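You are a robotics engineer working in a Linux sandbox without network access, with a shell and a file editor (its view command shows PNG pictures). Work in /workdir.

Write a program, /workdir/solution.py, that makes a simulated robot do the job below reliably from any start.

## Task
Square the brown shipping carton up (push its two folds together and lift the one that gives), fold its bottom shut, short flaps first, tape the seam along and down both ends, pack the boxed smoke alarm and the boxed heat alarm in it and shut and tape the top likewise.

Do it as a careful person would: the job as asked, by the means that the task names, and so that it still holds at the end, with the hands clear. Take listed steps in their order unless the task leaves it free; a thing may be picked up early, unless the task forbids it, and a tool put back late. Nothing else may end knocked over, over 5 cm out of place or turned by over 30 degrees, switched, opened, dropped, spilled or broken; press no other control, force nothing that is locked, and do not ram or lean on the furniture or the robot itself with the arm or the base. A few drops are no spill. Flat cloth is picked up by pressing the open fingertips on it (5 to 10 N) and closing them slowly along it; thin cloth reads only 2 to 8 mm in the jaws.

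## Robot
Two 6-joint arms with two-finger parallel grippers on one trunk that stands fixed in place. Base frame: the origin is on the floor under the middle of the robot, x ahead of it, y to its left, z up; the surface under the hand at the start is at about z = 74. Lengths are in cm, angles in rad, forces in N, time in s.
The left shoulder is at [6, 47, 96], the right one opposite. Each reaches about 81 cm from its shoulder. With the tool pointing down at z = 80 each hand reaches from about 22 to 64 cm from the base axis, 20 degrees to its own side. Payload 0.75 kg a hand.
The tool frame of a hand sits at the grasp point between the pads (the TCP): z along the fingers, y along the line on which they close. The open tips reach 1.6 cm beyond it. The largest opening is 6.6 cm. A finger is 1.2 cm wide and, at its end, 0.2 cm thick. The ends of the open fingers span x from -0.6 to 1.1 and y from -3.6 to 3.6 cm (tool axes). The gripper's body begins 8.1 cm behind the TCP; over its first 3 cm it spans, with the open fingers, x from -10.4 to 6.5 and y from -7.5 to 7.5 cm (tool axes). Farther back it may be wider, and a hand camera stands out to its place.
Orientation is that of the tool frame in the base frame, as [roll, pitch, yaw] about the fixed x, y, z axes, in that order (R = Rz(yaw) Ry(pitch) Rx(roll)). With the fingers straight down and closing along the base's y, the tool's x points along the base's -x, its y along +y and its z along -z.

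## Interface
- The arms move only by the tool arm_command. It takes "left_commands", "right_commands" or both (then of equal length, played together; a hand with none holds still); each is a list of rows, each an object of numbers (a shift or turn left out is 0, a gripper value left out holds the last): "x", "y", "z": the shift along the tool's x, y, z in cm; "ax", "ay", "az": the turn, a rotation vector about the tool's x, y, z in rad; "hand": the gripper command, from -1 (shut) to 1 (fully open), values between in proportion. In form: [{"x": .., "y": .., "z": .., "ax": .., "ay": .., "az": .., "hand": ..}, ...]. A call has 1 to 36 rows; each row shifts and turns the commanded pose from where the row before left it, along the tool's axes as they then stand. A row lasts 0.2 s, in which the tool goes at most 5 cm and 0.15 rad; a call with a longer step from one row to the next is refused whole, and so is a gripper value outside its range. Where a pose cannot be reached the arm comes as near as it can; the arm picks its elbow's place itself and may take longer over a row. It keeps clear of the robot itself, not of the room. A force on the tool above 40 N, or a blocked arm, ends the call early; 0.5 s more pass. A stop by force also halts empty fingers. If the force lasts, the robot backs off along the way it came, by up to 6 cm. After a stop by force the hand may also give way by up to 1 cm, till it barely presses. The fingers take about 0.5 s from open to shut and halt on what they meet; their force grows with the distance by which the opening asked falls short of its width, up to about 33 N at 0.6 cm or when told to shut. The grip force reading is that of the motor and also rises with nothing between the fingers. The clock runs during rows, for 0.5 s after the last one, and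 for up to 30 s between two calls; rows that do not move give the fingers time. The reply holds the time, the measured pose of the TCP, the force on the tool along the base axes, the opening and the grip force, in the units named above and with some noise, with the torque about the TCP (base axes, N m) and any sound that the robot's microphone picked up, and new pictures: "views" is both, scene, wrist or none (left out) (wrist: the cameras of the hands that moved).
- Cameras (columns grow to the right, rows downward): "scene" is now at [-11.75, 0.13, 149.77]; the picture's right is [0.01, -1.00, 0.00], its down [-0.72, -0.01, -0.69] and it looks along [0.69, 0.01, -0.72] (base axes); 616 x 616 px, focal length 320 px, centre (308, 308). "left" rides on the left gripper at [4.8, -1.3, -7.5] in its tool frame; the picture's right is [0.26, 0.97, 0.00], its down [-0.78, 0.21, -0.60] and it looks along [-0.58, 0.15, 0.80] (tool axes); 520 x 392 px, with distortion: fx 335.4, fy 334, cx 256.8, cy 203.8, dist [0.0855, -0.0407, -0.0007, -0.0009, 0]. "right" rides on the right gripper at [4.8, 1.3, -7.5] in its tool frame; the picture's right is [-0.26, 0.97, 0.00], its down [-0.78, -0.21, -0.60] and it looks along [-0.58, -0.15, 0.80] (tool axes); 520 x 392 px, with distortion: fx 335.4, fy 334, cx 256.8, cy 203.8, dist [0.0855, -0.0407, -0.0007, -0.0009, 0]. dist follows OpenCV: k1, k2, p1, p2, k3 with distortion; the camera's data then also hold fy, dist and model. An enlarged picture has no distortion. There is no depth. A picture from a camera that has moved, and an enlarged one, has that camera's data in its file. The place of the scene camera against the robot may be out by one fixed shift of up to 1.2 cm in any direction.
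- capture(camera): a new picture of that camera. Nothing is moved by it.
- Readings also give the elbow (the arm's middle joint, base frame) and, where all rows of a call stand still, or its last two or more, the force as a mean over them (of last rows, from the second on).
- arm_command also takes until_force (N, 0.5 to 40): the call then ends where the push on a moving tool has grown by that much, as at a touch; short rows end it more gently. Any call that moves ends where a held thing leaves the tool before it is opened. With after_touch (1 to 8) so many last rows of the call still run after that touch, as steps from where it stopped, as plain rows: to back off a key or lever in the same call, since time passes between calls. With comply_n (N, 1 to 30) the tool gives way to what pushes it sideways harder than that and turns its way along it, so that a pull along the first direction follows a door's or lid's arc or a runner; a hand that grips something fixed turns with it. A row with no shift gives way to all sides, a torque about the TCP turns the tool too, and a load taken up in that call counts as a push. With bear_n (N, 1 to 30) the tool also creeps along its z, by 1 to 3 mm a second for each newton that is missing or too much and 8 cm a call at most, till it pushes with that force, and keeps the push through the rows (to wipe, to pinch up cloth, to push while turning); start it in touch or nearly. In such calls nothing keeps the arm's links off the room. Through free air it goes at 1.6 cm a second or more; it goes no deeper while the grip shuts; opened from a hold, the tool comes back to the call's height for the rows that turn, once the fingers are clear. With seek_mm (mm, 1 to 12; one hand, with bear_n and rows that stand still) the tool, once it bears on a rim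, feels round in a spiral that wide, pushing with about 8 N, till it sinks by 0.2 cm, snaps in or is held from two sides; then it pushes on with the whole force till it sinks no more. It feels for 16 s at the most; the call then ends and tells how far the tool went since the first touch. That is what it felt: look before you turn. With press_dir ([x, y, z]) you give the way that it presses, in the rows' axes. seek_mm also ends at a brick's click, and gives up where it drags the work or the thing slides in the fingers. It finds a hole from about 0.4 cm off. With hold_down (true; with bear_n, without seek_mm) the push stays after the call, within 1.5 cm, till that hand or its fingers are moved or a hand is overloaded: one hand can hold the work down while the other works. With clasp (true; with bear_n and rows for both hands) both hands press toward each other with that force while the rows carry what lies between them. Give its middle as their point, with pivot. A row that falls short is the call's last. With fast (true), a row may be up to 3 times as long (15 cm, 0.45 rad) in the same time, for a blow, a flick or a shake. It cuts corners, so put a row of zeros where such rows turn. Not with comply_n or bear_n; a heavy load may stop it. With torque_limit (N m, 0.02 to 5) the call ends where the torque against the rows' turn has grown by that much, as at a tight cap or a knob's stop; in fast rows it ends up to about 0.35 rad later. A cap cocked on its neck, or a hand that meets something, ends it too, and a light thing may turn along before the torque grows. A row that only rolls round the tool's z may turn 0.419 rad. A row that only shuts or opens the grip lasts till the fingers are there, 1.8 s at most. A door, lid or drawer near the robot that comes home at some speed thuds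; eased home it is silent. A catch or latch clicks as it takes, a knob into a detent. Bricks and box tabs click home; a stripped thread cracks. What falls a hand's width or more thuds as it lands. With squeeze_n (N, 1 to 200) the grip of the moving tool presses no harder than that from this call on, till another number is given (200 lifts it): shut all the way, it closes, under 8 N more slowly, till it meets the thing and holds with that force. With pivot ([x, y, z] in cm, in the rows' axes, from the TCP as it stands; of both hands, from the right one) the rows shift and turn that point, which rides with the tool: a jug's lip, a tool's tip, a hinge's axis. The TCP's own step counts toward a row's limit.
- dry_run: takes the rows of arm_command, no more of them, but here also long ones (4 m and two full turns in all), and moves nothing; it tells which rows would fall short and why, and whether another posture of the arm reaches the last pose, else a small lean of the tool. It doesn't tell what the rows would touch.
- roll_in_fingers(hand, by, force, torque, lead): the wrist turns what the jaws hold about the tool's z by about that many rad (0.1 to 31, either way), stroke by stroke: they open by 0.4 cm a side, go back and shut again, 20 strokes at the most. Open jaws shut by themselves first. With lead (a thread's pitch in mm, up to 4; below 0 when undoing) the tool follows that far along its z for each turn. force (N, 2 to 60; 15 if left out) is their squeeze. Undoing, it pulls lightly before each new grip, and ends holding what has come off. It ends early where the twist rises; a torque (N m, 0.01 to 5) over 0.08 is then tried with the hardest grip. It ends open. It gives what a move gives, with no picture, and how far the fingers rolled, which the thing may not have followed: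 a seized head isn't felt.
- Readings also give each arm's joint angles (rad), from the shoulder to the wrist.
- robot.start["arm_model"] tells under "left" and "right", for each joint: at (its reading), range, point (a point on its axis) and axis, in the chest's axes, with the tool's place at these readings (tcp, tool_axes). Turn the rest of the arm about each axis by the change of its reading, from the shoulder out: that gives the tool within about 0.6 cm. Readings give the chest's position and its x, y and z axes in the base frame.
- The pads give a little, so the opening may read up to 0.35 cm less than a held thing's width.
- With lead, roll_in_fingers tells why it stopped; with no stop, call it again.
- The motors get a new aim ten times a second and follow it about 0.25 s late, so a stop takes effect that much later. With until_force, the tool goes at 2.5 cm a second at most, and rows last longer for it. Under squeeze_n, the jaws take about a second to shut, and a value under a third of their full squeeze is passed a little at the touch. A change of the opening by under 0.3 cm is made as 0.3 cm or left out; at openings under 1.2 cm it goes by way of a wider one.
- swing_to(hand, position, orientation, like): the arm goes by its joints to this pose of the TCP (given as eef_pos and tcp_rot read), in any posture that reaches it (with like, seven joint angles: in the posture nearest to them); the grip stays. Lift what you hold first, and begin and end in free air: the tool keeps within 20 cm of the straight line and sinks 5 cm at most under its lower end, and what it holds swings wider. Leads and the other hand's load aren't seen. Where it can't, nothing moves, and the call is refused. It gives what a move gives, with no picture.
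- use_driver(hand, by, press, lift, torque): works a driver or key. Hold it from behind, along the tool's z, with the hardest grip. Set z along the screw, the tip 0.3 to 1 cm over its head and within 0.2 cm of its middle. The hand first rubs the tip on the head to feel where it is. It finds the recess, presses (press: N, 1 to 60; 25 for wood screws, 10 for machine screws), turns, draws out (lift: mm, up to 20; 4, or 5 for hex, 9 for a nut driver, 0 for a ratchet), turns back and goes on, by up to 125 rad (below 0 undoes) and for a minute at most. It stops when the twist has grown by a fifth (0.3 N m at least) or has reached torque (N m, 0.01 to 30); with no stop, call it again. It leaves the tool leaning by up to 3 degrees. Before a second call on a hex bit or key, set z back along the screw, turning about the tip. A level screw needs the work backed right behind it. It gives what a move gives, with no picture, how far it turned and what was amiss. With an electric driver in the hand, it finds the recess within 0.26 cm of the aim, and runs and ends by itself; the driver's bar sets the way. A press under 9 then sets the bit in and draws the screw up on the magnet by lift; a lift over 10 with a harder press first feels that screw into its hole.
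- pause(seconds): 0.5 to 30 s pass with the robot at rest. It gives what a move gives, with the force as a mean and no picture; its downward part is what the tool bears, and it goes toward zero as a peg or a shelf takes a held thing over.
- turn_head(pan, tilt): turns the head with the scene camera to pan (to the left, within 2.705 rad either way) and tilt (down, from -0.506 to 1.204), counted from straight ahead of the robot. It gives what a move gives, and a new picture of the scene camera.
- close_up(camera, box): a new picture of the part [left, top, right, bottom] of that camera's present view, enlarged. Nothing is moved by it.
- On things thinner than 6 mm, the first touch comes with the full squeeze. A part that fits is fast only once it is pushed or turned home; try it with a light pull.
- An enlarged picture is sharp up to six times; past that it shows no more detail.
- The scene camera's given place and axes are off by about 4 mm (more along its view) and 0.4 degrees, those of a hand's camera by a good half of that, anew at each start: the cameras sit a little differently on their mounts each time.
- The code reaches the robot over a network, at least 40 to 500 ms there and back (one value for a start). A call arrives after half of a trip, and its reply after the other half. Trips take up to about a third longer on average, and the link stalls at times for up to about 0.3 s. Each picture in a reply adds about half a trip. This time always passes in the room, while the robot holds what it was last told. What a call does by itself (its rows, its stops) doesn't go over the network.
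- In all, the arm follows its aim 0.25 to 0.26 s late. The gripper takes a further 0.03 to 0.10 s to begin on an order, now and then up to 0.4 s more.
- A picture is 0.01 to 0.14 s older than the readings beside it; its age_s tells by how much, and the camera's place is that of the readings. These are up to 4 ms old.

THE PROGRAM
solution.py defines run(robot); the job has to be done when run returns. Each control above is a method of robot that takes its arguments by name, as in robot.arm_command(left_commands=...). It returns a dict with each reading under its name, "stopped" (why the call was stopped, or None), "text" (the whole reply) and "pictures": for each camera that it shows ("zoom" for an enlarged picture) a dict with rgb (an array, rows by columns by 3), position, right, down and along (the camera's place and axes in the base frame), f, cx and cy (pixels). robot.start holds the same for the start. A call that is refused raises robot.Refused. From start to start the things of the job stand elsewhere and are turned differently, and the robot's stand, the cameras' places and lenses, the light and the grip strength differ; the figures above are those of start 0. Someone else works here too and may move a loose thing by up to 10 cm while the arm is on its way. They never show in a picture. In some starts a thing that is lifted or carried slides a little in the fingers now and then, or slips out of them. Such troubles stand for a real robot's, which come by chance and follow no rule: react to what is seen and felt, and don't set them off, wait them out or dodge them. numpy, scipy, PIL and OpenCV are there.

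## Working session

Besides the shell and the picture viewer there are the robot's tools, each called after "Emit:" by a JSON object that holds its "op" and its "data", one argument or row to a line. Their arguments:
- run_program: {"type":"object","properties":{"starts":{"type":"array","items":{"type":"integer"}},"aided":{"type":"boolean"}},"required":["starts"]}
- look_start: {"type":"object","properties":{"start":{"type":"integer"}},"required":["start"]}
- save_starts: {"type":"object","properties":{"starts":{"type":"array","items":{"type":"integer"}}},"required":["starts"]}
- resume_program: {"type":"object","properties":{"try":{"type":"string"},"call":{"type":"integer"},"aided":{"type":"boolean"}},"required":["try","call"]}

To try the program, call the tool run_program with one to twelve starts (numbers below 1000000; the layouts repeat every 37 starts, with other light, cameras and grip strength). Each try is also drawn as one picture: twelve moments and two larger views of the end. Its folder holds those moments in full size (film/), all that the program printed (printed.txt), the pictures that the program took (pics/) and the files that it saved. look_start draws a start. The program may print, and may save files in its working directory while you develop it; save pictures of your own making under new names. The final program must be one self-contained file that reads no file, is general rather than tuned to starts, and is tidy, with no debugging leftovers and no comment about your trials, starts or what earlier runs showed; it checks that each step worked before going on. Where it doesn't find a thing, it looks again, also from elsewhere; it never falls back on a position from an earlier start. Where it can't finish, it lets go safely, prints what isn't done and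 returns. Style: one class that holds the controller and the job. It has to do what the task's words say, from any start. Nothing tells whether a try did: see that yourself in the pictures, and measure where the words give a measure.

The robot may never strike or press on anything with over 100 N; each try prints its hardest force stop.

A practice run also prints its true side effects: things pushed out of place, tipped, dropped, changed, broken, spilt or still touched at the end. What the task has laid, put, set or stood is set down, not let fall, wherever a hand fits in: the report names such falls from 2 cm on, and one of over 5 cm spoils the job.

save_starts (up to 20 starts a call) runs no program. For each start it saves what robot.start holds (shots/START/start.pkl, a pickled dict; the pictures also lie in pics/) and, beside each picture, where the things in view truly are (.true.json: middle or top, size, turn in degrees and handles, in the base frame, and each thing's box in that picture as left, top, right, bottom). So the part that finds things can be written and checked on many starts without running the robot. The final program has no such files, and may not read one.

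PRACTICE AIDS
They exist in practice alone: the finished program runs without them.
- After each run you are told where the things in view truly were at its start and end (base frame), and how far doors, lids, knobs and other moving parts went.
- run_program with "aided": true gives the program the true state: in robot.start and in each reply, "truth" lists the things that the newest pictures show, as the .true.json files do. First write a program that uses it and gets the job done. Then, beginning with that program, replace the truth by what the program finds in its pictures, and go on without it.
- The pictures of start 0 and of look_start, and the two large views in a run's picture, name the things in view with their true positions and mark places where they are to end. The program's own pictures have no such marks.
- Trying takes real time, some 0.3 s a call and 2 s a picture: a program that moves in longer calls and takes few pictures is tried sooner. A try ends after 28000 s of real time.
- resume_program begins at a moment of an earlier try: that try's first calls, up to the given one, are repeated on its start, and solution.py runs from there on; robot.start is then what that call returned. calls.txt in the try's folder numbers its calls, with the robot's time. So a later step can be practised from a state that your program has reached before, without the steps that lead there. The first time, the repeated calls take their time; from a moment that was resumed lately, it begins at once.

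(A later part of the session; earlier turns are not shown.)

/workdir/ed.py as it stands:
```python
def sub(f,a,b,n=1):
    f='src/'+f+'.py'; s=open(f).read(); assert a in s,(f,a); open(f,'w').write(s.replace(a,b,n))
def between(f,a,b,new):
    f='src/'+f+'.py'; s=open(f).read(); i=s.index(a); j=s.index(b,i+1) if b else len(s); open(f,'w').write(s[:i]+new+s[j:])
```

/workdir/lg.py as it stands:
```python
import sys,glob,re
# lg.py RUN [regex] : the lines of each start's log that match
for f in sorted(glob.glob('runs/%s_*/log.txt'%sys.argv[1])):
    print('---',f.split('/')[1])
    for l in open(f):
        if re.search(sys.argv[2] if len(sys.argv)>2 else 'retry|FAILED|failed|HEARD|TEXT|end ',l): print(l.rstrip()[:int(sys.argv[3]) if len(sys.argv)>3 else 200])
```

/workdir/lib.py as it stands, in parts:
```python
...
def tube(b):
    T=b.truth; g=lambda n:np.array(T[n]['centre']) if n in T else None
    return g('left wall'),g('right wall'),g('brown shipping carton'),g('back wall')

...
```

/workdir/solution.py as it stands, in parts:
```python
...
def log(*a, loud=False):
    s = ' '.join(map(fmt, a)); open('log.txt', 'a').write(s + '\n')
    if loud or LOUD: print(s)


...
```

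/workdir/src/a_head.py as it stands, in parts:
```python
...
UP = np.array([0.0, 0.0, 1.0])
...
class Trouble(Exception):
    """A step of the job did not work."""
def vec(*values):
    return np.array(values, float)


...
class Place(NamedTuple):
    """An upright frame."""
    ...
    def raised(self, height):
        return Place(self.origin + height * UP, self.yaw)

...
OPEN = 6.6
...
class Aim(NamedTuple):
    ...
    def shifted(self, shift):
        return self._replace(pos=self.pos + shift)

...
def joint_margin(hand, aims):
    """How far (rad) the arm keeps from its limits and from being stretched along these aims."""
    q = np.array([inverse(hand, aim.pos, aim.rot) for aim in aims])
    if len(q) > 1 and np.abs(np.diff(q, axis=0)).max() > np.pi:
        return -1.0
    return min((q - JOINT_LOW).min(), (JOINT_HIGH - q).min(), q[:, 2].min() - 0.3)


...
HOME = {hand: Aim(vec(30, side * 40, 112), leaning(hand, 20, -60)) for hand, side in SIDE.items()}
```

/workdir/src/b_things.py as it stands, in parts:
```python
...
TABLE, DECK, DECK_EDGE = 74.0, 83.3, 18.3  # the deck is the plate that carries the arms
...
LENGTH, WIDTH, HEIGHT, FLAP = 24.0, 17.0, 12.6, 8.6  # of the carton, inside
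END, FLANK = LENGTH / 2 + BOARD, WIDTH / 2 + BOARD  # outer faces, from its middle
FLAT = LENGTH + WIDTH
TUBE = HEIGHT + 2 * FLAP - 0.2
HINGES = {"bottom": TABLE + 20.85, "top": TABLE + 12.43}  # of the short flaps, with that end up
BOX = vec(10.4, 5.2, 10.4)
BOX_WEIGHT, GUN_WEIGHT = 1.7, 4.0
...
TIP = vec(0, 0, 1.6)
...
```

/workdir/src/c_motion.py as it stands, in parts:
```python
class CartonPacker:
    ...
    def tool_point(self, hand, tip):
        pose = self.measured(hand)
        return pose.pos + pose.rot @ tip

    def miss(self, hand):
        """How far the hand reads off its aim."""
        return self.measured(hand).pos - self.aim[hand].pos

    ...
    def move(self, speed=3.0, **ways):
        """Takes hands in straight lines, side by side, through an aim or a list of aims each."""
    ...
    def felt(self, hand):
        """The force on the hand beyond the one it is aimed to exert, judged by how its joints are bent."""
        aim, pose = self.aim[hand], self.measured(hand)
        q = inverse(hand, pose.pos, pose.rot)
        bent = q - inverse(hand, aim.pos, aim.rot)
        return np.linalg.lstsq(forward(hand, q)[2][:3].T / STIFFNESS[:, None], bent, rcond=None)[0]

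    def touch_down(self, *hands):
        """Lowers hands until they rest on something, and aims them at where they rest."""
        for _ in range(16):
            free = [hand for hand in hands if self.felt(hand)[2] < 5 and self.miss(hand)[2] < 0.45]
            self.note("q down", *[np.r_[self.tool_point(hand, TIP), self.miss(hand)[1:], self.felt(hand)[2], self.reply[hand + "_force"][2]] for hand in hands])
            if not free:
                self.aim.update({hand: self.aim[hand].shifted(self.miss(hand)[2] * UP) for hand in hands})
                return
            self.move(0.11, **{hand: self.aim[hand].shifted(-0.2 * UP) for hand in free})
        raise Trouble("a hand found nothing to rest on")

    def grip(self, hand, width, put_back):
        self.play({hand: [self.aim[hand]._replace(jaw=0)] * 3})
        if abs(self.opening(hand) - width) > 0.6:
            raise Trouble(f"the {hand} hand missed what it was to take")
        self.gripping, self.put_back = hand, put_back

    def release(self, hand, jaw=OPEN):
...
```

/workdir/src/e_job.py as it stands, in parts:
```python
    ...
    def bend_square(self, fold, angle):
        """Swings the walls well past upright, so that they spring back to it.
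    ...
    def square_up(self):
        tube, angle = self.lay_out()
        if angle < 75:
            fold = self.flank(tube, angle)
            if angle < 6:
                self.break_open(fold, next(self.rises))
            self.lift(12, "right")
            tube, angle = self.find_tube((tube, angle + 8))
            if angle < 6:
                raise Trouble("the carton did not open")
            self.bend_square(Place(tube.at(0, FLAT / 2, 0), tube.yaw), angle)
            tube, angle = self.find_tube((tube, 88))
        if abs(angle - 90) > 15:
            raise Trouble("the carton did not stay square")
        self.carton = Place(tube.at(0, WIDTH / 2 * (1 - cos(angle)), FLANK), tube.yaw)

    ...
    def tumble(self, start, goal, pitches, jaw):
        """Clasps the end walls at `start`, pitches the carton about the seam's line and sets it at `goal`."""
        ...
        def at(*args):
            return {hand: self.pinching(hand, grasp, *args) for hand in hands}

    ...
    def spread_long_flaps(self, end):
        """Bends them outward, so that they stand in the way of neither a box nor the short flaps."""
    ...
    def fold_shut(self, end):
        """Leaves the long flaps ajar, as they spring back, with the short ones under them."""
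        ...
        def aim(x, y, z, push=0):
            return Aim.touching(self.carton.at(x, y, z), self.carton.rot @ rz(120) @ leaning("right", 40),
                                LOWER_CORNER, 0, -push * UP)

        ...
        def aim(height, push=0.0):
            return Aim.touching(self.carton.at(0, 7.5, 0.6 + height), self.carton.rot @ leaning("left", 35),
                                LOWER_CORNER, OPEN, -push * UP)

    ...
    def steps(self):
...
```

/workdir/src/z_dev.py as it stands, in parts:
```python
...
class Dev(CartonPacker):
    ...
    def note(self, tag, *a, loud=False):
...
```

```bash
cd /workdir && cat > /tmp/e.py <<'EOF'
import sys; sys.path.insert(0,'/workdir')
from ed import *
between('c_motion','    def touch_down(','    def grip(','''    def touch_down(self, *hands):
        """Lowers hands until both their motors and their lag tell of a touch, and aims them at where they rest."""
        def rests(hand):
            force = self.reply[hand + "_force"][2]
            return force > friction.setdefault(hand, force) + 2.5 and (self.felt(hand)[2] > 5 or self.miss(hand)[2] > 0.45)

        free, friction = hands, {}
        for _ in range(18):
            self.move(0.11, **{hand: self.aim[hand].shifted(-0.2 * UP) for hand in free})
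            self.note("q down", *[np.r_[self.tool_point(hand, TIP)[2], self.miss(hand)[2], self.felt(hand)[2], self.reply[hand + "_force"][2]] for hand in hands])
            free = [hand for hand in free if not rests(hand)]
            if not free:
                self.aim.update({hand: self.aim[hand].shifted(self.miss(hand)[2] * UP) for hand in hands})
                return
        raise Trouble("a hand found nothing to rest on")

''')
sub('e_job','''            if angle < 6:
                self.break_open''','''            if angle < AJAR:
                self.break_open''')
sub('e_job','''            if angle < 6:
                raise Trouble("the carton did not open")
            self.bend_square(Place(tube.at(0, FLAT / 2, 0), tube.yaw), angle)''','''            if angle < AJAR:
                raise Trouble("the carton did not open")
            self.bend_square(Place(tube.at(0, FLAT / 2, 0), tube.yaw), max(angle, 10))''')
sub('b_things','''TUBE = HEIGHT + 2 * FLAP - 0.2
''','''TUBE = HEIGHT + 2 * FLAP - 0.2
AJAR = 4  # the least angle of the short walls that tells an opened carton from a flat one
''')
EOF
python3 /tmp/e.py; python3 lg.py 102_start1/ "roll|far edge|retry" 120 | tail -5; grep -n "roll\|far edge\|retry" runs/102_start1/log.txt | cut -c1-120 | tail -75 | head -48; echo; grep -n "roll\|far edge\|retry" runs/102_start10/log.txt | cut -c1-120 | tail -62 | head -36
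```

```text
79:195 roll [-13.4  -4.7  -5. ] [0.72 1.27 0.08] rip 
80:196 roll [-12.1  -1.5  -5. ] [ 0.18  0.   -0.04] rip 
81:197 roll [-12.1   0.   -5. ] [ 0.17  0.01 -0.11] rip 
82:198 roll [-12.1   0.4  -5. ] [ 0.25  0.03 -0.08]  
83:199 roll [-12.1   0.8  -5. ] [0.58 0.39 0.44] rip 
84:200 roll [-12.1   1.2  -5. ] [0.8  0.97 0.51]  
85:201 roll [-12.1   1.6  -5. ] [1.07 3.79 0.79]  
86:202 roll [-8.9  1.6 -5. ] [0.33 0.47 0.28] rip 
87:203 roll [-1.7  1.9 -5. ] [ 0.01  0.12 -0.03] rip 
89:208 roll [10.3  1.8 35. ] [0.05 0.31 0.08] rip, rip, rip, rip 
90:209 roll [12.1  1.9 50. ] [-0.05  0.69 -0.19]  
91:210 roll [13.1  1.7 56. ] [-0.29  1.24 -1.92]  
92:210 far edge  
93:211 roll [13.4 -0.8 65. ] [ 0.21  0.03 -0.06] rip 
94:212 roll [13.5 -4.6 65. ] [0.33 0.01 0.12] rip 
95:213 roll [13.5 -4.7 56. ] [ 0.26 -0.11  0.09]  
96:214 roll [13.5 -4.7 48. ] [ 0.3  -0.11  0.13]  
97:215 roll [13.5 -4.7 44. ] [0.3  0.02 0.1 ] snap 
98:216 roll [16.5  6.  30. ] [0.28 0.15 0.04]  
123:302 retry pack_box the heat alarm has been moved  | (37.8 -5.2 80.5|-1) [37.9  7.  80.5] [29.1 -5.1 80.5] wall 90 B 
154:391 retry tape a thing slipped out of the fingers  | (37.2 -14.6 80.5|46) wall 90 B 90 - 90 90 T 90 90 90 90
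163:422 roll [-13.4  -4.7  -5. ] [0.53 0.91 0.12] rip 
164:423 roll [-12.5  -1.5  -5. ] [-0.11  0.08 -0.14] rip 
165:424 roll [-12.4   0.   -5. ] [-0.02  0.04 -0.14] rip 
166:425 roll [-12.4   0.4  -5. ] [-0.03  0.2  -0.23]  
167:426 roll [-12.4   0.8  -5. ] [ 0.05  0.24 -0.26]  
168:427 roll [-12.4   1.2  -5. ] [0.68 1.31 0.82] rip 
169:428 roll [-12.4   1.6  -5. ] [0.81 5.02 0.93]  
170:429 roll [-9.2  1.6 -5. ] [0.48 0.57 0.41] rip 
171:430 roll [-2.  2. -5.] [ 0.13  0.31 -0.06] rip, rip 
173:435 roll [10.   1.9 35. ] [-0.26 -0.51 -0.26] rip, rip, rip, rip, rip 
174:436 roll [11.8  1.7 50. ] [-0.4  -0.29 -0.56] rip 
175:437 roll [12.8  1.1 56. ] [-0.26 -0.82 -0.2 ]  
176:438 roll [13.3  1.1 56. ] [-0.26 -0.75 -0.21]  
177:439 roll [13.8  1.1 56. ] [-1.01  0.86 -2.57]  
178:440 retry tape the roller left its track  | (37.1 -14.4 80.5|46) wall 90 B 90 - 90 90 T 90 90 90 90 gun x -1.1 tilt 
187:482 roll [-13.4  -4.7  -5. ] [0.49 1.04 0.14] rip 
188:483 roll [-12.4  -1.5  -5. ] [-0.04  0.02 -0.07] rip 
189:484 roll [-12.3   0.   -5. ] [-0.19  0.03 -0.16] rip 
190:485 roll [-12.3   0.4  -5. ] [-0.12  0.04 -0.11]  
191:486 roll [-12.3   0.8  -5. ] [0.56 0.99 0.79] rip 
192:487 roll [-12.3   1.2  -5. ] [0.81 4.74 1.2 ]  
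193:488 roll [-9.1  1.6 -5. ] [0.29 0.41 0.28] rip 
194:489 roll [-1.9  1.9 -5. ] [-0.04 -0.09 -0.06] rip, rip 
196:494 roll [10.1  1.8 35. ] [-0.12 -0.6  -0.05] rip, rip, rip, rip, rip 
197:495 roll [11.9  1.7 50. ] [-0.25 -0.14 -0.29] rip 
198:496 roll [12.9  1.5 56. ] [-0.3  -0.64 -0.28]  
199:497 roll [13.4  1.5 56. ] [-0.3  -0.59 -0.3 ]  

80:204 roll [-13.4  -4.7  -5. ] [0.62 0.77 0.44] rip 
81:205 roll [-12.6  -1.5  -5. ] [0.23 0.23 0.  ] rip 
82:206 roll [-12.4   0.   -5. ] [ 0.29  0.02 -0.04] rip 
83:207 roll [-12.4   0.4  -5. ] [0.47 0.14 0.36]  
84:208 roll [-12.4   0.8  -5. ] [0.77 1.07 0.87] rip 
85:209 roll [-12.4   1.2  -5. ] [1.27 4.43 0.98]  
86:210 roll [-9.2  1.6 -5. ] [0.16 0.07 0.14] rip 
87:211 roll [-2.   1.7 -5. ] [ 0.13 -0.38  0.01] rip 
89:216 roll [10.   1.7 35. ] [0.57 0.15 0.5 ] rip, rip, rip, rip 
90:217 roll [11.9  2.2 50. ] [ 0.43  1.73 -0.66] rip 
91:218 roll [12.9  1.6 56. ] [ 0.41  1.2  -1.26]  
92:218 far edge  
93:219 roll [13.2 -0.9 65. ] [0.75 0.39 0.52] rip 
94:220 roll [13.5 -4.7 65. ] [0.82 0.01 1.06] rip 
95:221 roll [13.6 -5.8 56. ] [ 0.93 -0.09  0.86]  
96:222 roll [13.6 -5.8 48. ] [ 0.95 -0.09  0.85]  
97:223 roll [13.6 -5.8 44. ] [ 1.02 -0.    0.84] snap 
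98:224 roll [16.6  6.  30. ] [ 0.61 -0.14  0.67]  
150:393 roll [-13.4  -4.7  -5. ] [0.33 0.37 0.1 ] rip 
151:394 roll [-13.   -1.5  -5. ] [-0.14 -0.01 -0.3 ] rip 
152:395 roll [-13.   0.  -5.] [-0.05 -0.02 -0.36] rip 
153:396 roll [-13.    0.4  -5. ] [-0.06 -0.   -0.32]  
154:397 roll [-13.    0.8  -5. ] [-0.01 -0.   -0.31]  
155:398 roll [-13.    1.2  -5. ] [0.52 1.15 0.69] rip 
156:399 roll [-13.    1.6  -5. ] [0.78 4.45 0.76]  
157:400 roll [-9.8  1.6 -5. ] [0.23 0.01 0.2 ] rip 
158:401 roll [-2.6  1.8 -5. ] [ 0.01 -0.44  0.03] rip, rip 
160:406 roll [ 9.4  1.8 35. ] [ 0.59 -0.38  0.4 ] rip, rip, rip, rip, rip 
161:407 roll [11.2  2.2 50. ] [0.52 0.05 0.21] rip 
162:408 roll [12.2  2.4 56. ] [ 0.4   0.9  -0.92]  
163:408 far edge  
164:409 roll [12.5 -0.1 65. ] [ 0.74 -3.21  1.36] snap 
165:410 retry tape the roller left its track  | (38.1 -14.2 80.5|49) [28.9 -6.2 80.5] [ 32.4 -20.8  80.5] wall 90 B - - 
174:453 roll [-13.4  -4.7  -5. ] [ 0.37  0.6  -0.01] rip 
175:454 roll [-12.8  -1.5  -5. ] [ 0.04  0.01 -0.29] rip 
176:455 roll [-12.8   0.   -5. ] [-0.05  0.04 -0.22] rip 
```

```bash
cd /workdir && python3 - <<'EOF'
import glob,re
for f in sorted(glob.glob('runs/09[89]*/log.txt')+glob.glob('runs/10[0-2]*/log.txt')):
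    L=[l for l in open(f) if ' roll ' in l or 'far edge' in l]
    P=[]
    for l in L:
        m=re.findall(r'\[([^\]]*)\]',l)
        P.append((list(map(float,m[0].split())),list(map(float,m[1].split()))) if ' roll ' in l else None)
    for i,p in enumerate(P):
        if p and p[0][2]==35 and p[0][0]>5:
            s=[]
            for q in P[i-1:i+9]:
                if q is None: s.append('|'); continue
                a,m=q; s.append('%.1f:(%.1f,%.1f)'%(a[0],a[0]+m[1],a[1]+m[2]))
                if a[1]<-3: break
            print(f.split('/')[1].replace('start',''),' '.join(s))
EOF
```

```text
098_0 -3.4:(-3.6,1.1) 8.6:(7.8,2.3) 10.4:(10.6,2.8) 11.4:(12.5,1.7) | 11.7:(12.0,0.8) 12.0:(12.0,-3.2)
098_0 -3.5:(-3.6,1.4) 8.5:(6.9,2.0) 10.4:(9.4,2.1) 11.4:(10.3,2.1) 11.9:(10.8,2.1) 12.4:(11.2,2.0) 12.9:(11.8,2.0) 13.4:(14.4,-0.3) | 13.7:(12.4,-0.6)
098_0 -3.5:(-3.2,1.0) 8.5:(6.4,1.6) 10.3:(8.8,1.8) 11.3:(9.9,1.8) 11.8:(10.3,1.8) 12.3:(11.0,1.8) 12.8:(12.3,1.3) 13.3:(13.7,-1.0) | 13.6:(11.9,-1.2)
098_20 -1.2:(-4.2,0.8) 10.8:(10.9,-0.6) 12.7:(12.7,-2.1) 13.7:(13.5,-3.7) | 14.0:(10.6,-3.8)
098_20 -1.0:(-1.1,1.8) 11.0:(11.1,1.5) 12.8:(14.7,-0.4) 13.8:(14.8,-2.5) | 14.1:(10.9,-2.4) 10.9:(7.7,-6.9)
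098_8 -1.4:(-1.4,1.8) 10.6:(10.3,1.9) 12.4:(12.3,1.8) 13.4:(13.0,1.7) 13.9:(15.0,0.3) | 14.2:(14.2,-1.0) 14.2:(14.2,-5.2)
098_8 -2.4:(-2.4,1.9) 9.6:(9.5,1.9) 11.4:(11.5,1.8) 12.4:(12.3,1.8) 12.9:(13.8,0.2) | 13.2:(13.3,-0.7) 13.3:(13.3,-5.0)
100_15 -3.0:(-3.3,1.5) 9.0:(9.1,2.4) 10.8:(12.7,1.6) 11.8:(13.1,0.5) | 12.1:(12.2,-0.0) 12.3:(12.3,-4.2)
100_15 -3.1:(-3.3,1.6) 8.9:(8.9,2.3) 10.8:(11.2,2.5) 11.8:(12.9,1.2) | 12.1:(12.5,0.4) 12.5:(12.5,-3.8)
100_20 -1.9:(-2.0,1.8) 10.1:(10.1,1.8) 11.9:(13.3,1.1) 12.9:(13.9,-0.4) | 13.2:(13.3,-1.3) 13.3:(13.3,-5.7)
100_20 -2.0:(-2.0,1.5) 10.0:(10.4,1.5) 11.8:(13.6,-0.1) 12.8:(13.9,-2.0) | 13.1:(12.9,-2.6) 13.0:(13.0,-7.0)
100_3 -2.4:(-2.6,1.6) 9.6:(9.6,1.9) 11.4:(12.2,1.9) 12.4:(13.5,0.5) | 12.7:(12.6,-0.0) 12.7:(12.6,-4.5)
100_3 -2.6:(-2.7,1.6) 9.4:(8.9,1.6) 11.2:(10.9,1.4) 12.2:(11.5,1.4) 12.7:(12.3,1.2) 13.2:(13.4,-0.2) | 13.5:(12.4,-0.7) 12.5:(12.3,-5.4)
101_12 -2.7:(-2.7,1.4) 9.3:(8.7,1.8) 11.1:(10.8,1.7) 12.1:(11.7,1.6) 12.6:(13.1,1.1) | 12.9:(12.5,-0.6) 12.6:(12.6,-5.0)
101_12 -3.1:(-3.3,1.4) 8.9:(8.3,1.8) 10.7:(10.7,2.1) 11.7:(12.4,1.0) | 12.0:(12.0,-0.1) 12.1:(12.0,-4.3)
101_15 -2.4:(-2.7,1.5) 9.6:(8.9,2.3) 11.4:(11.3,2.7) 12.4:(13.4,1.3) | 12.7:(12.7,0.6) 12.7:(12.7,-3.8)
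101_15 -2.9:(-3.0,1.5) 9.1:(8.6,2.3) 10.9:(12.1,2.0) 11.9:(12.8,0.7) | 12.2:(12.3,-0.1) 12.3:(12.3,-4.3)
101_2 -2.9:(-2.8,1.2) 9.1:(8.2,1.9) 10.9:(10.5,2.2) 11.9:(11.5,2.2) 12.4:(12.1,2.1) 12.9:(13.6,0.6) | 13.2:(12.5,-0.3) 12.5:(12.4,-4.8)
101_2 -3.4:(-3.1,1.2) 8.6:(8.2,1.8) 10.4:(10.6,2.1) 11.4:(11.8,2.0) 11.9:(12.8,0.5) | 12.2:(11.9,-0.4) 11.9:(11.9,-4.8)
101_4 -1.8:(-2.2,1.7) 10.2:(10.1,1.7) 12.1:(12.4,1.7) 13.1:(14.0,0.1) | 13.4:(13.5,-0.8) 13.4:(13.2,-4.9)
101_4 -2.0:(-2.2,1.8) 10.0:(10.1,1.9) 11.9:(13.4,0.9) 12.9:(13.8,-0.5) | 13.2:(13.3,-1.2) 13.3:(13.2,-5.5)
101_6 -1.9:(-8.6,-0.9) 10.1:(10.4,-1.8) 11.9:(12.2,-2.5) 12.9:(13.5,-3.7) | 13.2:(9.8,-3.5)
101_6 -1.9:(-2.0,1.3) 10.1:(9.9,1.7) 11.9:(12.1,1.9) 12.9:(13.8,0.9) | 13.2:(13.0,-0.2) 13.0:(12.8,-4.3)
101_6 -2.3:(-2.4,1.9) 9.7:(10.1,2.4) 11.6:(12.4,2.5) 12.6:(14.0,1.6) | 12.9:(13.5,1.4) 13.4:(14.3,-0.7)
101_6 -2.6:(-2.8,1.7) 9.4:(9.0,2.1) 11.2:(11.3,2.2) 12.2:(11.9,2.2) 12.7:(12.5,2.2) 13.2:(13.9,0.9) | 13.5:(13.1,-0.1) 13.1:(13.0,-4.2)
101_7 -2.2:(-2.5,1.7) 9.8:(9.6,2.3) 11.7:(13.3,1.8) 12.7:(13.8,0.7) | 13.0:(13.2,0.0) 13.2:(13.1,-4.2)
101_7 -2.8:(-2.8,1.8) 9.2:(8.9,2.2) 11.1:(11.0,2.4) 12.1:(12.9,1.0) | 12.4:(12.5,0.0) 12.5:(12.4,-4.3)
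101_9 -2.5:(-9.0,0.5) 9.5:(9.3,0.4) 11.3:(11.4,0.2) 12.3:(11.9,0.0) 12.8:(12.5,0.1) 13.3:(12.9,0.0) 13.8:(13.4,0.0) 14.3:(13.9,0.0) 14.8:(14.4,-0.0) 15.3:(14.9,-0.0)
101_9 -2.3:(-2.1,1.1) 9.7:(9.5,1.1) 11.6:(11.4,1.1) 12.6:(12.3,1.0) 13.1:(14.0,-0.9) | 13.4:(12.5,-1.5) 12.5:(12.3,-6.2)
101_9 -2.9:(-2.9,1.1) 9.1:(9.1,1.4) 11.0:(11.7,1.2) 12.0:(13.0,-0.7) | 12.3:(11.6,-1.0) 11.5:(11.4,-5.7)
102_1 -1.7:(-1.6,1.9) 10.3:(10.6,1.9) 12.1:(12.8,1.7) 13.1:(14.3,-0.2) | 13.4:(13.4,-0.9) 13.5:(13.5,-4.5)
102_1 -2.0:(-1.7,1.9) 10.0:(9.5,1.6) 11.8:(11.5,1.1) 12.8:(12.0,0.9) 13.3:(12.6,0.9) 13.8:(14.7,-1.5) -13.4:(-12.4,-4.6)
102_1 -1.9:(-2.0,1.8) 10.1:(9.5,1.8) 11.9:(11.8,1.4) 12.9:(12.3,1.2) 13.4:(12.8,1.2) 13.9:(14.3,-0.5) | 14.2:(13.5,-1.1) 13.5:(13.3,-4.8)
102_10 -2.0:(-2.4,1.7) 10.0:(10.2,2.2) 11.9:(13.6,1.5) 12.9:(14.1,0.3) | 13.2:(13.6,-0.4) 13.5:(13.5,-3.6)
102_10 -2.6:(-3.0,1.8) 9.4:(9.0,2.2) 11.2:(11.2,2.4) 12.2:(13.1,1.5) | 12.5:(9.3,1.3) -13.4:(-12.8,-4.7)
102_10 -2.4:(-2.8,1.6) 9.6:(9.6,2.2) 11.5:(12.7,1.9) 12.5:(13.5,0.6) | 12.8:(13.2,-0.1) 13.2:(13.3,-3.4)
102_13 -1.5:(-1.5,1.7) 10.5:(11.2,1.8) 12.4:(14.0,0.7) 13.4:(14.6,-0.4) | 13.7:(13.5,-0.9) 13.5:(13.4,-4.7)
102_13 -2.1:(-2.4,1.7) 9.9:(10.0,1.7) 11.8:(13.1,1.0) 12.8:(13.6,-0.4) | 13.1:(13.1,-1.3) 13.1:(13.1,-4.8)
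102_14 -2.2:(-2.4,1.3) 9.8:(9.5,1.7) 11.7:(11.8,1.9) 12.7:(13.6,0.6) | 13.0:(13.0,-0.3) 13.0:(12.8,-3.7)
102_14 -2.6:(-2.8,1.4) 9.4:(9.3,1.9) 11.3:(12.2,1.7) 12.3:(13.3,0.2) | 12.6:(12.7,-0.6) 12.6:(12.4,-4.1)
102_16 -2.7:(-3.0,1.1) 9.3:(8.3,2.1) 11.2:(11.0,2.6) 12.2:(13.0,1.3) | 12.5:(12.6,0.4) 12.6:(12.6,-2.9)
102_16 -3.5:(-3.6,1.2) 8.5:(7.7,1.9) 10.3:(9.9,2.2) 11.3:(12.2,1.1) | 11.6:(11.6,-0.3) 11.6:(11.5,-3.7)
102_6 -2.0:(-2.3,1.6) 10.0:(9.8,2.0) 11.8:(11.8,2.2) 12.8:(12.7,2.2) 13.3:(14.0,1.5) 13.8:(14.5,1.1) | 14.1:(13.8,0.1) 13.8:(13.4,-3.4)
102_6 -2.5:(-2.6,1.4) 9.5:(9.3,1.7) 11.4:(11.5,1.7) 12.4:(12.3,1.7) 12.9:(13.6,1.1) 13.4:(14.0,0.2) | 13.7:(13.4,-0.6) 13.4:(13.2,-4.2)
102_9 -2.4:(-2.4,1.2) 9.6:(9.1,1.7) 11.5:(11.3,2.0) 12.5:(13.3,0.6) | 12.8:(12.4,0.0) 12.3:(12.1,-3.5)
102_9 -2.8:(-2.7,1.1) 9.2:(8.3,1.6) 11.0:(10.6,1.8) 12.0:(12.4,0.2) | 12.3:(11.7,-0.4) 11.7:(11.5,-4.0)
```

```bash
cd /workdir && python3 - <<'EOF'
import glob,re
for f in sorted(glob.glob('runs/10[0-2]*/log.txt')):
    s=''
    for l in open(f):
        if ' roll ' in l:
            a=list(map(float,re.findall(r'\[([^\]]*)\]',l)[0].split()))
            if a[0]==-13.4 and a[1]<-4 and a[2]==-5 and not s.endswith('['): s+='\n   ['
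            snd=l.split(']')[-1].replace('rip','r').replace('snap','S').replace(',','').replace(' ','').strip()
            s+=(snd or '.')+(' ' if a[1]>1.5 or a[2]>0 else '')
        elif 'far edge' in l: s+='| '
        elif 'retry tape' in l: s+='RETRY '+l.split('tape',1)[1][:30]
    print(f.split('/')[1],s)
EOF
```

```text
100_start12 RETRY  a pose was out of reach  | (3RETRY  a pose was out of reach  | (3RETRY  a pose was out of reach  | (3
100_start15 RETRY  the carton has been moved  | RETRY  the carton has been moved  | RETRY  the carton has been moved  | 
   [rrrr... rrrrrr r . | r r S . 
   [rrrr.r rr rrrr r . | r r . S . 
100_start20 
   [rrr.r.r rr rrrrr r . | r r . S . 
   [rrrr.r rrrrrrr . . | r rSr . . . . . . . S 
100_start3 
   [rrrr.r r rrrrr r . | r r S . 
   [rrr.rr r rrrrr r . . . | r rSr S . 
101_start1 
101_start12 
   [rrr.r.r rrrrrr r . . | r r S . 
   [rrrr..r rrrrrrr r . | r r S . 
101_start15 
   [rrrr... rrrrrrr r . | r r S . 
   [rrr.rr rrrrrr r . | r r S . 
101_start2 
   [rr.r.r rrrrr rr . . . | r r S . 
   [rrrrr rrrrrr r . . | r rSr S . 
101_start4 
   [rrr.r.. rr rrrr r . | r r . S . 
   [rrrr.r rr rrrrr . . | r r SrSr S . 
101_start6 
   [rrr.r. rS . . | . . . . RETRY  the tape has a gap  | (32.2 -
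   [rrrr.r rrrrrrr r . | r r S . 
   [rSrSrSrSrr.r.r r rrrr r . | . . . . rS . RETRY  the tape has a gap  | (37.8 -RETRY  the carton could not be turne
   [rrr.r.r r rrrrr r . . . | r r . S . 
101_start7 
   [rrr.r.r rr rrrrr r . | r r S . 
   [rrr.rr r rrrr r . | r r . S . 
101_start9 
   [rr.r. .rS . . . . . . . . | . . . . RETRY  the tape has a gap  | (32.0 -
   [rrrr..r rrrrrr r . . | r r . . . . . . . S 
   [rrrr.r rrrrr . . | r rSr . . . . . . . S 
102_start1 
   [rrr.r.. r r rrrr . . | r r . . S . RETRY  a thing slipped out of the fi
   [rrr..r. r rr rrrrr r . . . RETRY  the roller left its track  | 
   [rrr.r.r rr rrrrr r . . . | r r . . S . 
102_start10 
   [rrr.r.r r rrrr r . | r r . . S . 
   [rrr..r. r rr rrrrr r . | S RETRY  the roller left its track  | 
   [rrr.r.r rr rrrrr r . | r r . . S . 
102_start11 
102_start13 
   [rrrr.r r rrrrr . . | r r . . S . 
   [rrr.r.r rr rrrrr . . | r r . . S . 
102_start14 
   [rrrr... rrrrrr r . | r r . . S . 
   [rr.r.r rrrrrr r . | r r . . S . 
102_start16 
   [rrrr.r rrrrrrr r . | r r . S . 
   [rrrr.r rrrrrr r . | r r . S . 
102_start6 
   [rrrr..r rr rrrrr r . . . | r r . . S . 
   [rr.r.r rrrrrrr r . . . | r r . . S . 
102_start9 
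   [rrr...r rrrrrrr r . | r r . S . 
   [rrrr..r rrrrrrr r . | r r . S . 
```

```bash
cd /workdir && grep -H "retry" runs/0[6-9]*/log.txt runs/10[0-2]*/log.txt | sed 's/runs\///; s/\/log.txt//' | cut -d'|' -f1 | awk '{$1=$1};1' | sed -E 's/:[0-9]+ retry//' | sort | uniq -c | cut -c1-120
```

```text
      2 090_start5 spread_long_flaps a long flap was missed
      1 090_start5 spread_long_flaps the right hand cannot reach [53. -9. 94.]
      1 092_start8 tape stopped in row 22 (right hand): the force on the tool passed its limit at 40 N (the readings are
      2 092_start8 tape the left hand cannot reach [30. -5. 89.]
      1 098_start0 tape a thing slipped out of the fingers thud
      3 098_start12 tape the carton could not be turned on the table
      3 098_start15 tape the carton could not be turned on the table
      1 098_start20 tape the carton could not be turned on the table
      2 098_start20 tape the tape has a gap
      1 098_start3 tape a pose was out of reach
      2 098_start3 tape the left hand cannot reach [48. 1. 95.]
      3 100_start12 tape a pose was out of reach
      3 100_start15 tape the carton has been moved
      1 101_start1 square_up stopped in row 3 (left hand): the force on the tool passed its limit at 40 N (the readings 
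      1 101_start1 square_up stopped in row 3 (left hand): the force on the tool passed its limit at 44 N (the readings 
      1 101_start1 square_up stopped in row 3 (left hand): the force on the tool passed its limit at 45 N (the readings 
      1 101_start1 square_up stopped in row 3 (left hand): the force on the tool passed its limit at 46 N (the readings 
      1 101_start1 square_up stopped in row 3 (left hand): the force on the tool passed its limit at 47 N (the readings 
      1 101_start1 square_up stopped in row 3 (left hand): the force on the tool passed its limit at 48 N (the readings 
      1 101_start6 tape the carton could not be turned on the table
      2 101_start6 tape the tape has a gap
      1 101_start9 square_up the carton did not open
      1 101_start9 tape the tape has a gap
      1 102_start1 pack_box the heat alarm has been moved
      1 102_start1 tape a thing slipped out of the fingers
      1 102_start1 tape the roller left its track
      1 102_start10 tape the roller left its track
      1 102_start11 park_boxes a thing slipped out of the fingers
      7 102_start11 square_up the flat carton could not be laid out
      1 102_start13 square_up the carton did not open
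      1 102_start14 square_up the carton did not open
      1 102_start6 square_up the carton did not open
```

```bash
cd /workdir && cat k7.py; echo ------; cat fake.py | head -40; python3 lg.py 102 "seen carton" 90 | grep -v "|4[0-9])\|5[0-9])" | awk '{print $4,$5,$6}' | sort | uniq -c | sort -k2 | awk '{printf "%s %s %s; ", $2,$3,$4}' | cut -c1-1500
```

```text
import glob
exec(''.join(open(f).read() for f in sorted(glob.glob('src/[a-e]_*.py'))))
np.set_printoptions(precision=1,suppress=True,linewidth=170)
J=CartonPacker.__new__(CartonPacker)
J.gun_grasp=Aim(vec(-4.75,-1.69,2.7),ry(-7.5)@GUN_GRASP.rot)
G=np.vstack(sum(gun_shape(UP).values(),[]))
for e in HINGES:
  for yaw in (45,50,56):
    J.carton=Place(vec(37.5,-14.5,HINGES[e]),yaw); out=[]
    for t in (60,64,68):
        a=J.rolling(16.4,-5,t); P=a.pos+hand_outline(2.2)@a.rot.T; F=Frame.held(a,J.gun_grasp); P=np.vstack([P,F.origin+G@F.rot.T])
        q=inverse('right',a.pos,a.rot); up=turn([0,0,q[0]])@turn([0,q[1],0]); el=SHOULDER['right']+up@UPPER_ARM; wr=a.pos-HAND*a.rot[:,2]
        arm=np.linspace(el,wr,20)
        out.append((P[P[:,0]<19,2].min()-DECK,clearance(P,Place(vec(9,0,DECK),90),BOX),clearance(P,Place(vec(-2,0,DECK),90),BOX),min(clearance(arm,Place(vec(x,0,DECK),90),BOX) for x in (-2,9))))
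    print(e,yaw,np.array(out).tolist() and ' | '.join(str(np.array(o)) for o in out))
------
# kinematic stand-in: runs the dev program without physics, reports joint margins and clearances
import sys; exec(open('solution.py').read())
from maps import things
V=len(sys.argv)<3
class Fake:
    Refused=RuntimeError
    def __init__(s):
        s.p={'left':Aim(vec(32,72,105),DOWN),'right':Aim(vec(32,-15,106),DOWN)}; s.w={h:6.6 for h in SIDE}; s.t=0; s.start=s.rep(); s.log=[]
    def rep(s):
        r={'text':'','stopped':None,'time':s.t}
        for h in SIDE:
            a=job.aim[h] if 'job' in globals() and s.t>5 and False else s.p[h]
            r|={h+'_eef_pos':a.pos,h+'_tcp_rot':Rotation.from_matrix(a.rot).as_euler('xyz'),h+'_gripper_width':s.w[h]}
        return r
    def swing_to(s,hand,position,orientation,like): s.p[hand]=Aim(vec(*position),Rotation.from_euler('xyz',orientation).as_matrix()); return s.rep()
    def pause(s,**k): return s.rep()
    def turn_head(s,**k): return s.rep()
    def arm_command(s,**k):
        s.t+=.7+.2*len(next(iter(k.values()))); return s.rep()
class J(Dev):
    def calibrate(s): pass
    def note(s,*a): pass
    def checkpoint(s,t): s.flush(); s.tag=t
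    def flush(s):
        if getattr(s,'st',None) and (V or min(s.st[k][0] for k in s.st if k[0]=='m')<.2): print('%-32s t=%4.0f n=%3d'%(s.tag,s.reply['time'],s.robot.n),' '.join('%s=%.2f@%s'%(k,v[0],v[1]) for k,v in s.st.items() if v[0]<(.3 if k[0]=='m' else 5)))
        s.st={}
    def measured(s,h): return Aim(*s.aim[h][:2]) if h in s.aim else super().measured(h)
    def holds_box(s,h):
        return True
    def touch_down(s,*h): pass
    def holds_gun(s): return True
    def roll(s,*legs,**k):
        super().roll(*legs,**k); a,h,t=legs[-1][:3]
        return vec(1.5 if t==-5 and 1.2<h<1.55 else 0,-1 if t==55 and a>13 else 0)
    def set_down(s,hand,place,held):
        super().set_down(hand,place,held); s.B[s.cur]=place
    def take_box(s,name,box,hand,rot): s.cur=name; return super().take_box(name,box,hand,rot)
    def play(s,steps,**o):
        who=[f.name+':%d'%f.lineno for f in traceback.extract_stack()[:-1] if f.name not in('move','move_both','travel','go_home','lift','roll','settle','grip')][-1]
        def rec(k,v):
  ; (37.4 -5.1 94.8|1); (37.5 -5.0 94.8|2); (37.5 -5.1 94.8|1); (37.6 -4.9 94.8|1); (37.6 -5.0 94.8|1); (37.7 -4.9 94.8|0); (37.7 -5.1 94.8|-4); (37.7 -5.1 94.8|1); (37.7 -5.3 94.8|-2); (37.7 -5.5 94.8|-1); (37.8 -4.9 86.4|-0); (37.8 -4.9 94.8|0); (37.8 -5.0 94.8|-0); (37.9 -5.1 94.8|-1); (37.9 -5.6 94.8|-1); (38.0 -5.2 94.8|2); (38.0 -5.2 94.8|3); (38.1 -4.8 86.4|-1); (38.2 -4.5 86.4|-1); (38.2 -4.8 86.4|-0); (38.2 -4.8 86.4|0); (38.2 -4.8 94.8|1); (38.2 -4.9 86.4|-1); (38.2 -4.9 86.4|-2); (38.2 -5.2 86.4|-1); (38.2 -5.2 94.8|-0); (38.3 -4.4 86.4|-1); (38.3 -4.6 86.4|-1); (38.3 -4.8 86.4|-0); (38.3 -4.8 86.4|0); (38.3 -5.4 86.4|-1); (38.3 -5.6 94.8|0); (38.3 -6.0 94.8|1); (38.4 -4.8 86.4|-0); (38.4 -4.8 86.4|0); (38.4 -4.9 86.4|-0); (38.4 -4.9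 86.4|1); (38.4 -4.9 86.4|4); (38.5 -4.7 86.4|4); (38.6 -4.7 86.4|4); (38.6 -5.0 86.4|-1); (38.6 -5.0 94.8|-2); (38.7 -4.7 86.4|2); (38.7 -4.9 86.4|0); (38.7 -5.3 86.4|-1); (38.8 -4.9 86.4|1); (38.8 -5.0 86.4|5); (38.8 -5.1 86.4|2); (38.8 -5.2 94.8|-1); (38.9 -5.9 94.8|2); (39.0 -5.8 94.8|-1); 
```

```bash
cd /workdir && cat > k8.py <<'EOF'
import glob
exec(''.join(open(f).read() for f in sorted(glob.glob('src/[a-e]_*.py'))))
class J(CartonPacker):
    def __init__(s):
        s.aim=dict(HOME); s.m=9; s.gripping=None
    def note(s,*a,**k): pass
    def play(s,steps):
        for h,aims in steps.items():
            if not s.tr: s.m=min(s.m,joint_margin(h,[s.aim[h]]+aims))
            s.aim[h]=aims[-1]
    tr=False
    def travel(s,**g):
        for h,a in g.items(): s.aim[h]=a; s.m=min(s.m,joint_margin(h,[a]))
    def settle(s,*a): pass
    def confirm(s,*a): pass
    def measured(s,h): return s.aim[h]
    def opening(s,h): return 0.3
    def find_carton(s,*a,**k): pass
    def grip(s,*a): pass
def table(name,f,z):
    print(name)
    for x in (47,44,41,37.5,34,31,28):
        row=[]
        for y in (5,2,-1,-5,-9,-12,-15):
            j=J(); j.carton=Place(vec(x,y,z),0); f(j); row.append('%5.2f'%j.m)
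        print('  %4.1f'%x,' '.join(row))
if __name__=='__main__':
    W=lambda z:Place(vec(37.5,-5,z),0)
    table('stand',lambda j:j.tumble(j.carton,W(TABLE+TUBE/2),(-90,0),OPEN),TABLE+FLANK)
    table('over',lambda j:j.tumble(j.carton.raised(-8.7),W(TABLE+9.3),(90,-90),4.4),HINGES['bottom'])
    for p in (0,90,-90):
      table('move bottom %d'%p,lambda j:j.tumble(j.carton.raised(-6.2),W(TABLE+TUBE/2),(p,p),OPEN),HINGES['bottom'])
    table('move top',lambda j:j.tumble(j.carton.raised(-3.1),W(TABLE+9.3),(-90,-90),4.4),HINGES['top'])
    table('fold bottom',lambda j:j.fold_shut('bottom'),HINGES['bottom'])
    table('fold top',lambda j:j.fold_shut('top'),HINGES['top'])
    table('spread',lambda j:j.spread_long_flaps('top'),HINGES['top'])
EOF
python3 k8.py > /tmp/o.txt; python3 - <<'EOF'
L=open('/tmp/o.txt').read().split('\n'); B=[L[i:i+8] for i in range(0,len(L)-1,8)]
for k in range(0,len(B),3):
    for r in range(8): print(' | '.join(b[r].ljust(48) for b in B[k:k+3]))
EOF
```

```text
stand                                           
                                                Traceback (most recent call last):
  File "/workdir/k8.py", line 29, in <module>
    table('stand',lambda j:j.tumble(j.carton,W(TABLE+TUBE/2),(-90,0),OPEN),TABLE+FLANK)
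    ~~~~~^^^^^^^^^^^^^^^^^^^^^^^^^^^^^^^^^^^^^^^^^^^^^^^^^^^^^^^^^^^^^^^^^^^^^^^^^^^^^^
  File "/workdir/k8.py", line 25, in table
    j=J(); j.carton=Place(vec(x,y,z),0); f(j); row.append('%5.2f'%j.m)
                                         ~^^^
  File "/workdir/k8.py", line 29, in <lambda>
    table('stand',lambda j:j.tumble(j.carton,W(TABLE+TUBE/2),(-90,0),OPEN),TABLE+FLANK)
                           ~~~~~~~~^^^^^^^^^^^^^^^^^^^^^^^^^^^^^^^^^^^^^^^
  File "<string>", line 1038, in tumble
  File "<string>", line 614, in go_home
AttributeError: 'J' object has no attribute 'trim'
Traceback (most recent call last):
  File "<stdin>", line 3, in <module>
  File "<stdin>", line 3, in <genexpr>
IndexError: list index out of range
```

```bash
cd /workdir && sed -i 's/s.gripping=None$/s.gripping=None; s.trim={}/' k8.py && cat > side.py <<'EOF'
import sys
L=sys.stdin.read().split('\n'); B=[L[i:i+8] for i in range(0,len(L)-1,8)]
for k in range(0,len(B),3):
    for r in range(8): print(' | '.join(b[r].ljust(48) for b in B[k:k+3]))
EOF
python3 k8.py | python3 side.py
```

```text
stand                                            | over                                             | move bottom 0                                   
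  47.0  0.33  0.34  0.35  0.33  0.30  0.27  0.23 |   47.0  0.20  0.22  0.23  0.20  0.15  0.10  0.05 |   47.0  0.48  0.48  0.48  0.48  0.48  0.46  0.41
  44.0  0.36  0.37  0.38  0.36  0.33  0.31  0.27 |   44.0  0.26  0.29  0.30  0.26  0.22  0.18  0.14 |   44.0  0.48  0.48  0.48  0.48  0.48  0.48  0.48
  41.0  0.39  0.40  0.40  0.39  0.36  0.34  0.31 |   41.0  0.32  0.35  0.35  0.32  0.29  0.25  0.21 |   41.0  0.48  0.48  0.48  0.48  0.48  0.48  0.48
  37.5  0.41  0.42  0.42  0.41  0.39  0.37  0.34 |   37.5  0.38  0.40  0.41  0.38  0.35  0.31  0.28 |   37.5  0.48  0.48  0.48  0.48  0.48  0.48  0.48
  34.0  0.42  0.43  0.43  0.42  0.41  0.36  0.32 |   34.0  0.41  0.41  0.41  0.41  0.40  0.37  0.33 |   34.0  0.48  0.48  0.48  0.48  0.48  0.48  0.48
  31.0  0.40  0.41  0.42  0.40  0.34  0.29  0.24 |   31.0  0.41  0.41  0.41  0.41  0.41  0.39  0.33 |   31.0  0.48  0.48  0.48  0.48  0.48  0.48  0.48
  28.0  0.32  0.35  0.37  0.32  0.26  0.20  0.16 |   28.0  0.41  0.41  0.41  0.41  0.41  0.39  0.33 |   28.0  0.48  0.48  0.48  0.48  0.48  0.48  0.48
move bottom 90                                   | move bottom -90                                  | move top                                        
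  47.0  0.26  0.28  0.29  0.26  0.21  0.16  0.11 |   47.0  0.48  0.48  0.48  0.48  0.46  0.43  0.39 |   47.0  0.34  0.36  0.36  0.34  0.31  0.28  0.25
  44.0  0.33  0.35  0.36  0.33  0.28  0.24  0.20 |   44.0  0.48  0.48  0.48  0.48  0.48  0.47  0.43 |   44.0  0.37  0.39  0.39  0.37  0.35  0.32  0.29
  41.0  0.39  0.41  0.42  0.39  0.35  0.31  0.27 |   41.0  0.48  0.48  0.48  0.48  0.48  0.48  0.47 |   41.0  0.40  0.41  0.41  0.40  0.38  0.35  0.32
  37.5  0.45  0.45  0.45  0.45  0.41  0.36  0.30 |   37.5  0.48  0.48  0.48  0.48  0.48  0.47  0.42 |   37.5  0.41  0.41  0.41  0.41  0.40  0.38  0.36
  34.0  0.45  0.45  0.45  0.45  0.43  0.37  0.30 |   34.0  0.48  0.48  0.48  0.48  0.43  0.38  0.33 |   34.0  0.41  0.41  0.41  0.41  0.41  0.36  0.32
  31.0  0.45  0.45  0.45  0.45  0.44  0.37  0.30 |   31.0  0.42  0.46  0.47  0.42  0.35  0.30  0.25 |   31.0  0.41  0.41  0.41  0.41  0.34  0.29  0.24
  28.0  0.45  0.45  0.45  0.45  0.44  0.37  0.30 |   28.0  0.32  0.36  0.38  0.32  0.26  0.21  0.17 |   28.0  0.32  0.35  0.37  0.32  0.26  0.20  0.16
fold bottom                                      | fold top                                         | spread                                          
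  47.0 -0.10 -0.10 -0.10 -0.10  0.08 -0.10 -0.10 |   47.0 -0.10 -0.10 -0.10  0.27  0.29  0.19 -0.10 |   47.0 -0.10 -0.10 -0.10 -0.10 -0.10 -0.10 -0.10
  44.0 -0.10 -0.10 -0.10  0.17  0.47  0.39  0.05 |   44.0 -0.10 -0.10  0.25  0.39  0.38  0.32  0.21 |   44.0 -0.10 -0.10 -0.10 -0.10 -0.10  0.10  0.27
  41.0 -0.10 -0.10  0.14  0.48  0.48  0.47  0.40 |   41.0 -0.10  0.25  0.37  0.48  0.45  0.40  0.32 |   41.0 -0.10 -0.10 -0.10  0.16  0.34  0.40  0.45
  37.5 -0.10  0.24  0.48  0.48  0.45  0.41  0.37 |   37.5  0.25  0.34  0.37  0.41  0.46  0.44  0.39 |   37.5 -0.10  0.05  0.29  0.34  0.40  0.46  0.48
  34.0  0.25  0.48  0.48  0.44  0.37  0.33  0.30 |   34.0  0.24  0.26  0.28  0.31  0.36  0.40  0.35 |   34.0  0.26  0.28  0.31  0.36  0.41  0.46  0.48
  31.0  0.41  0.46  0.44  0.36  0.30  0.27  0.23 |   31.0  0.17  0.19  0.20  0.23  0.27  0.31  0.30 |   31.0  0.29  0.31  0.34  0.38  0.43  0.48  0.48
  28.0  0.27  0.36  0.35  0.28  0.23  0.20  0.17 |   28.0  0.11  0.12  0.13  0.15  0.18  0.21  0.23 |   28.0  0.33  0.34  0.37  0.40  0.45  0.48  0.48
```

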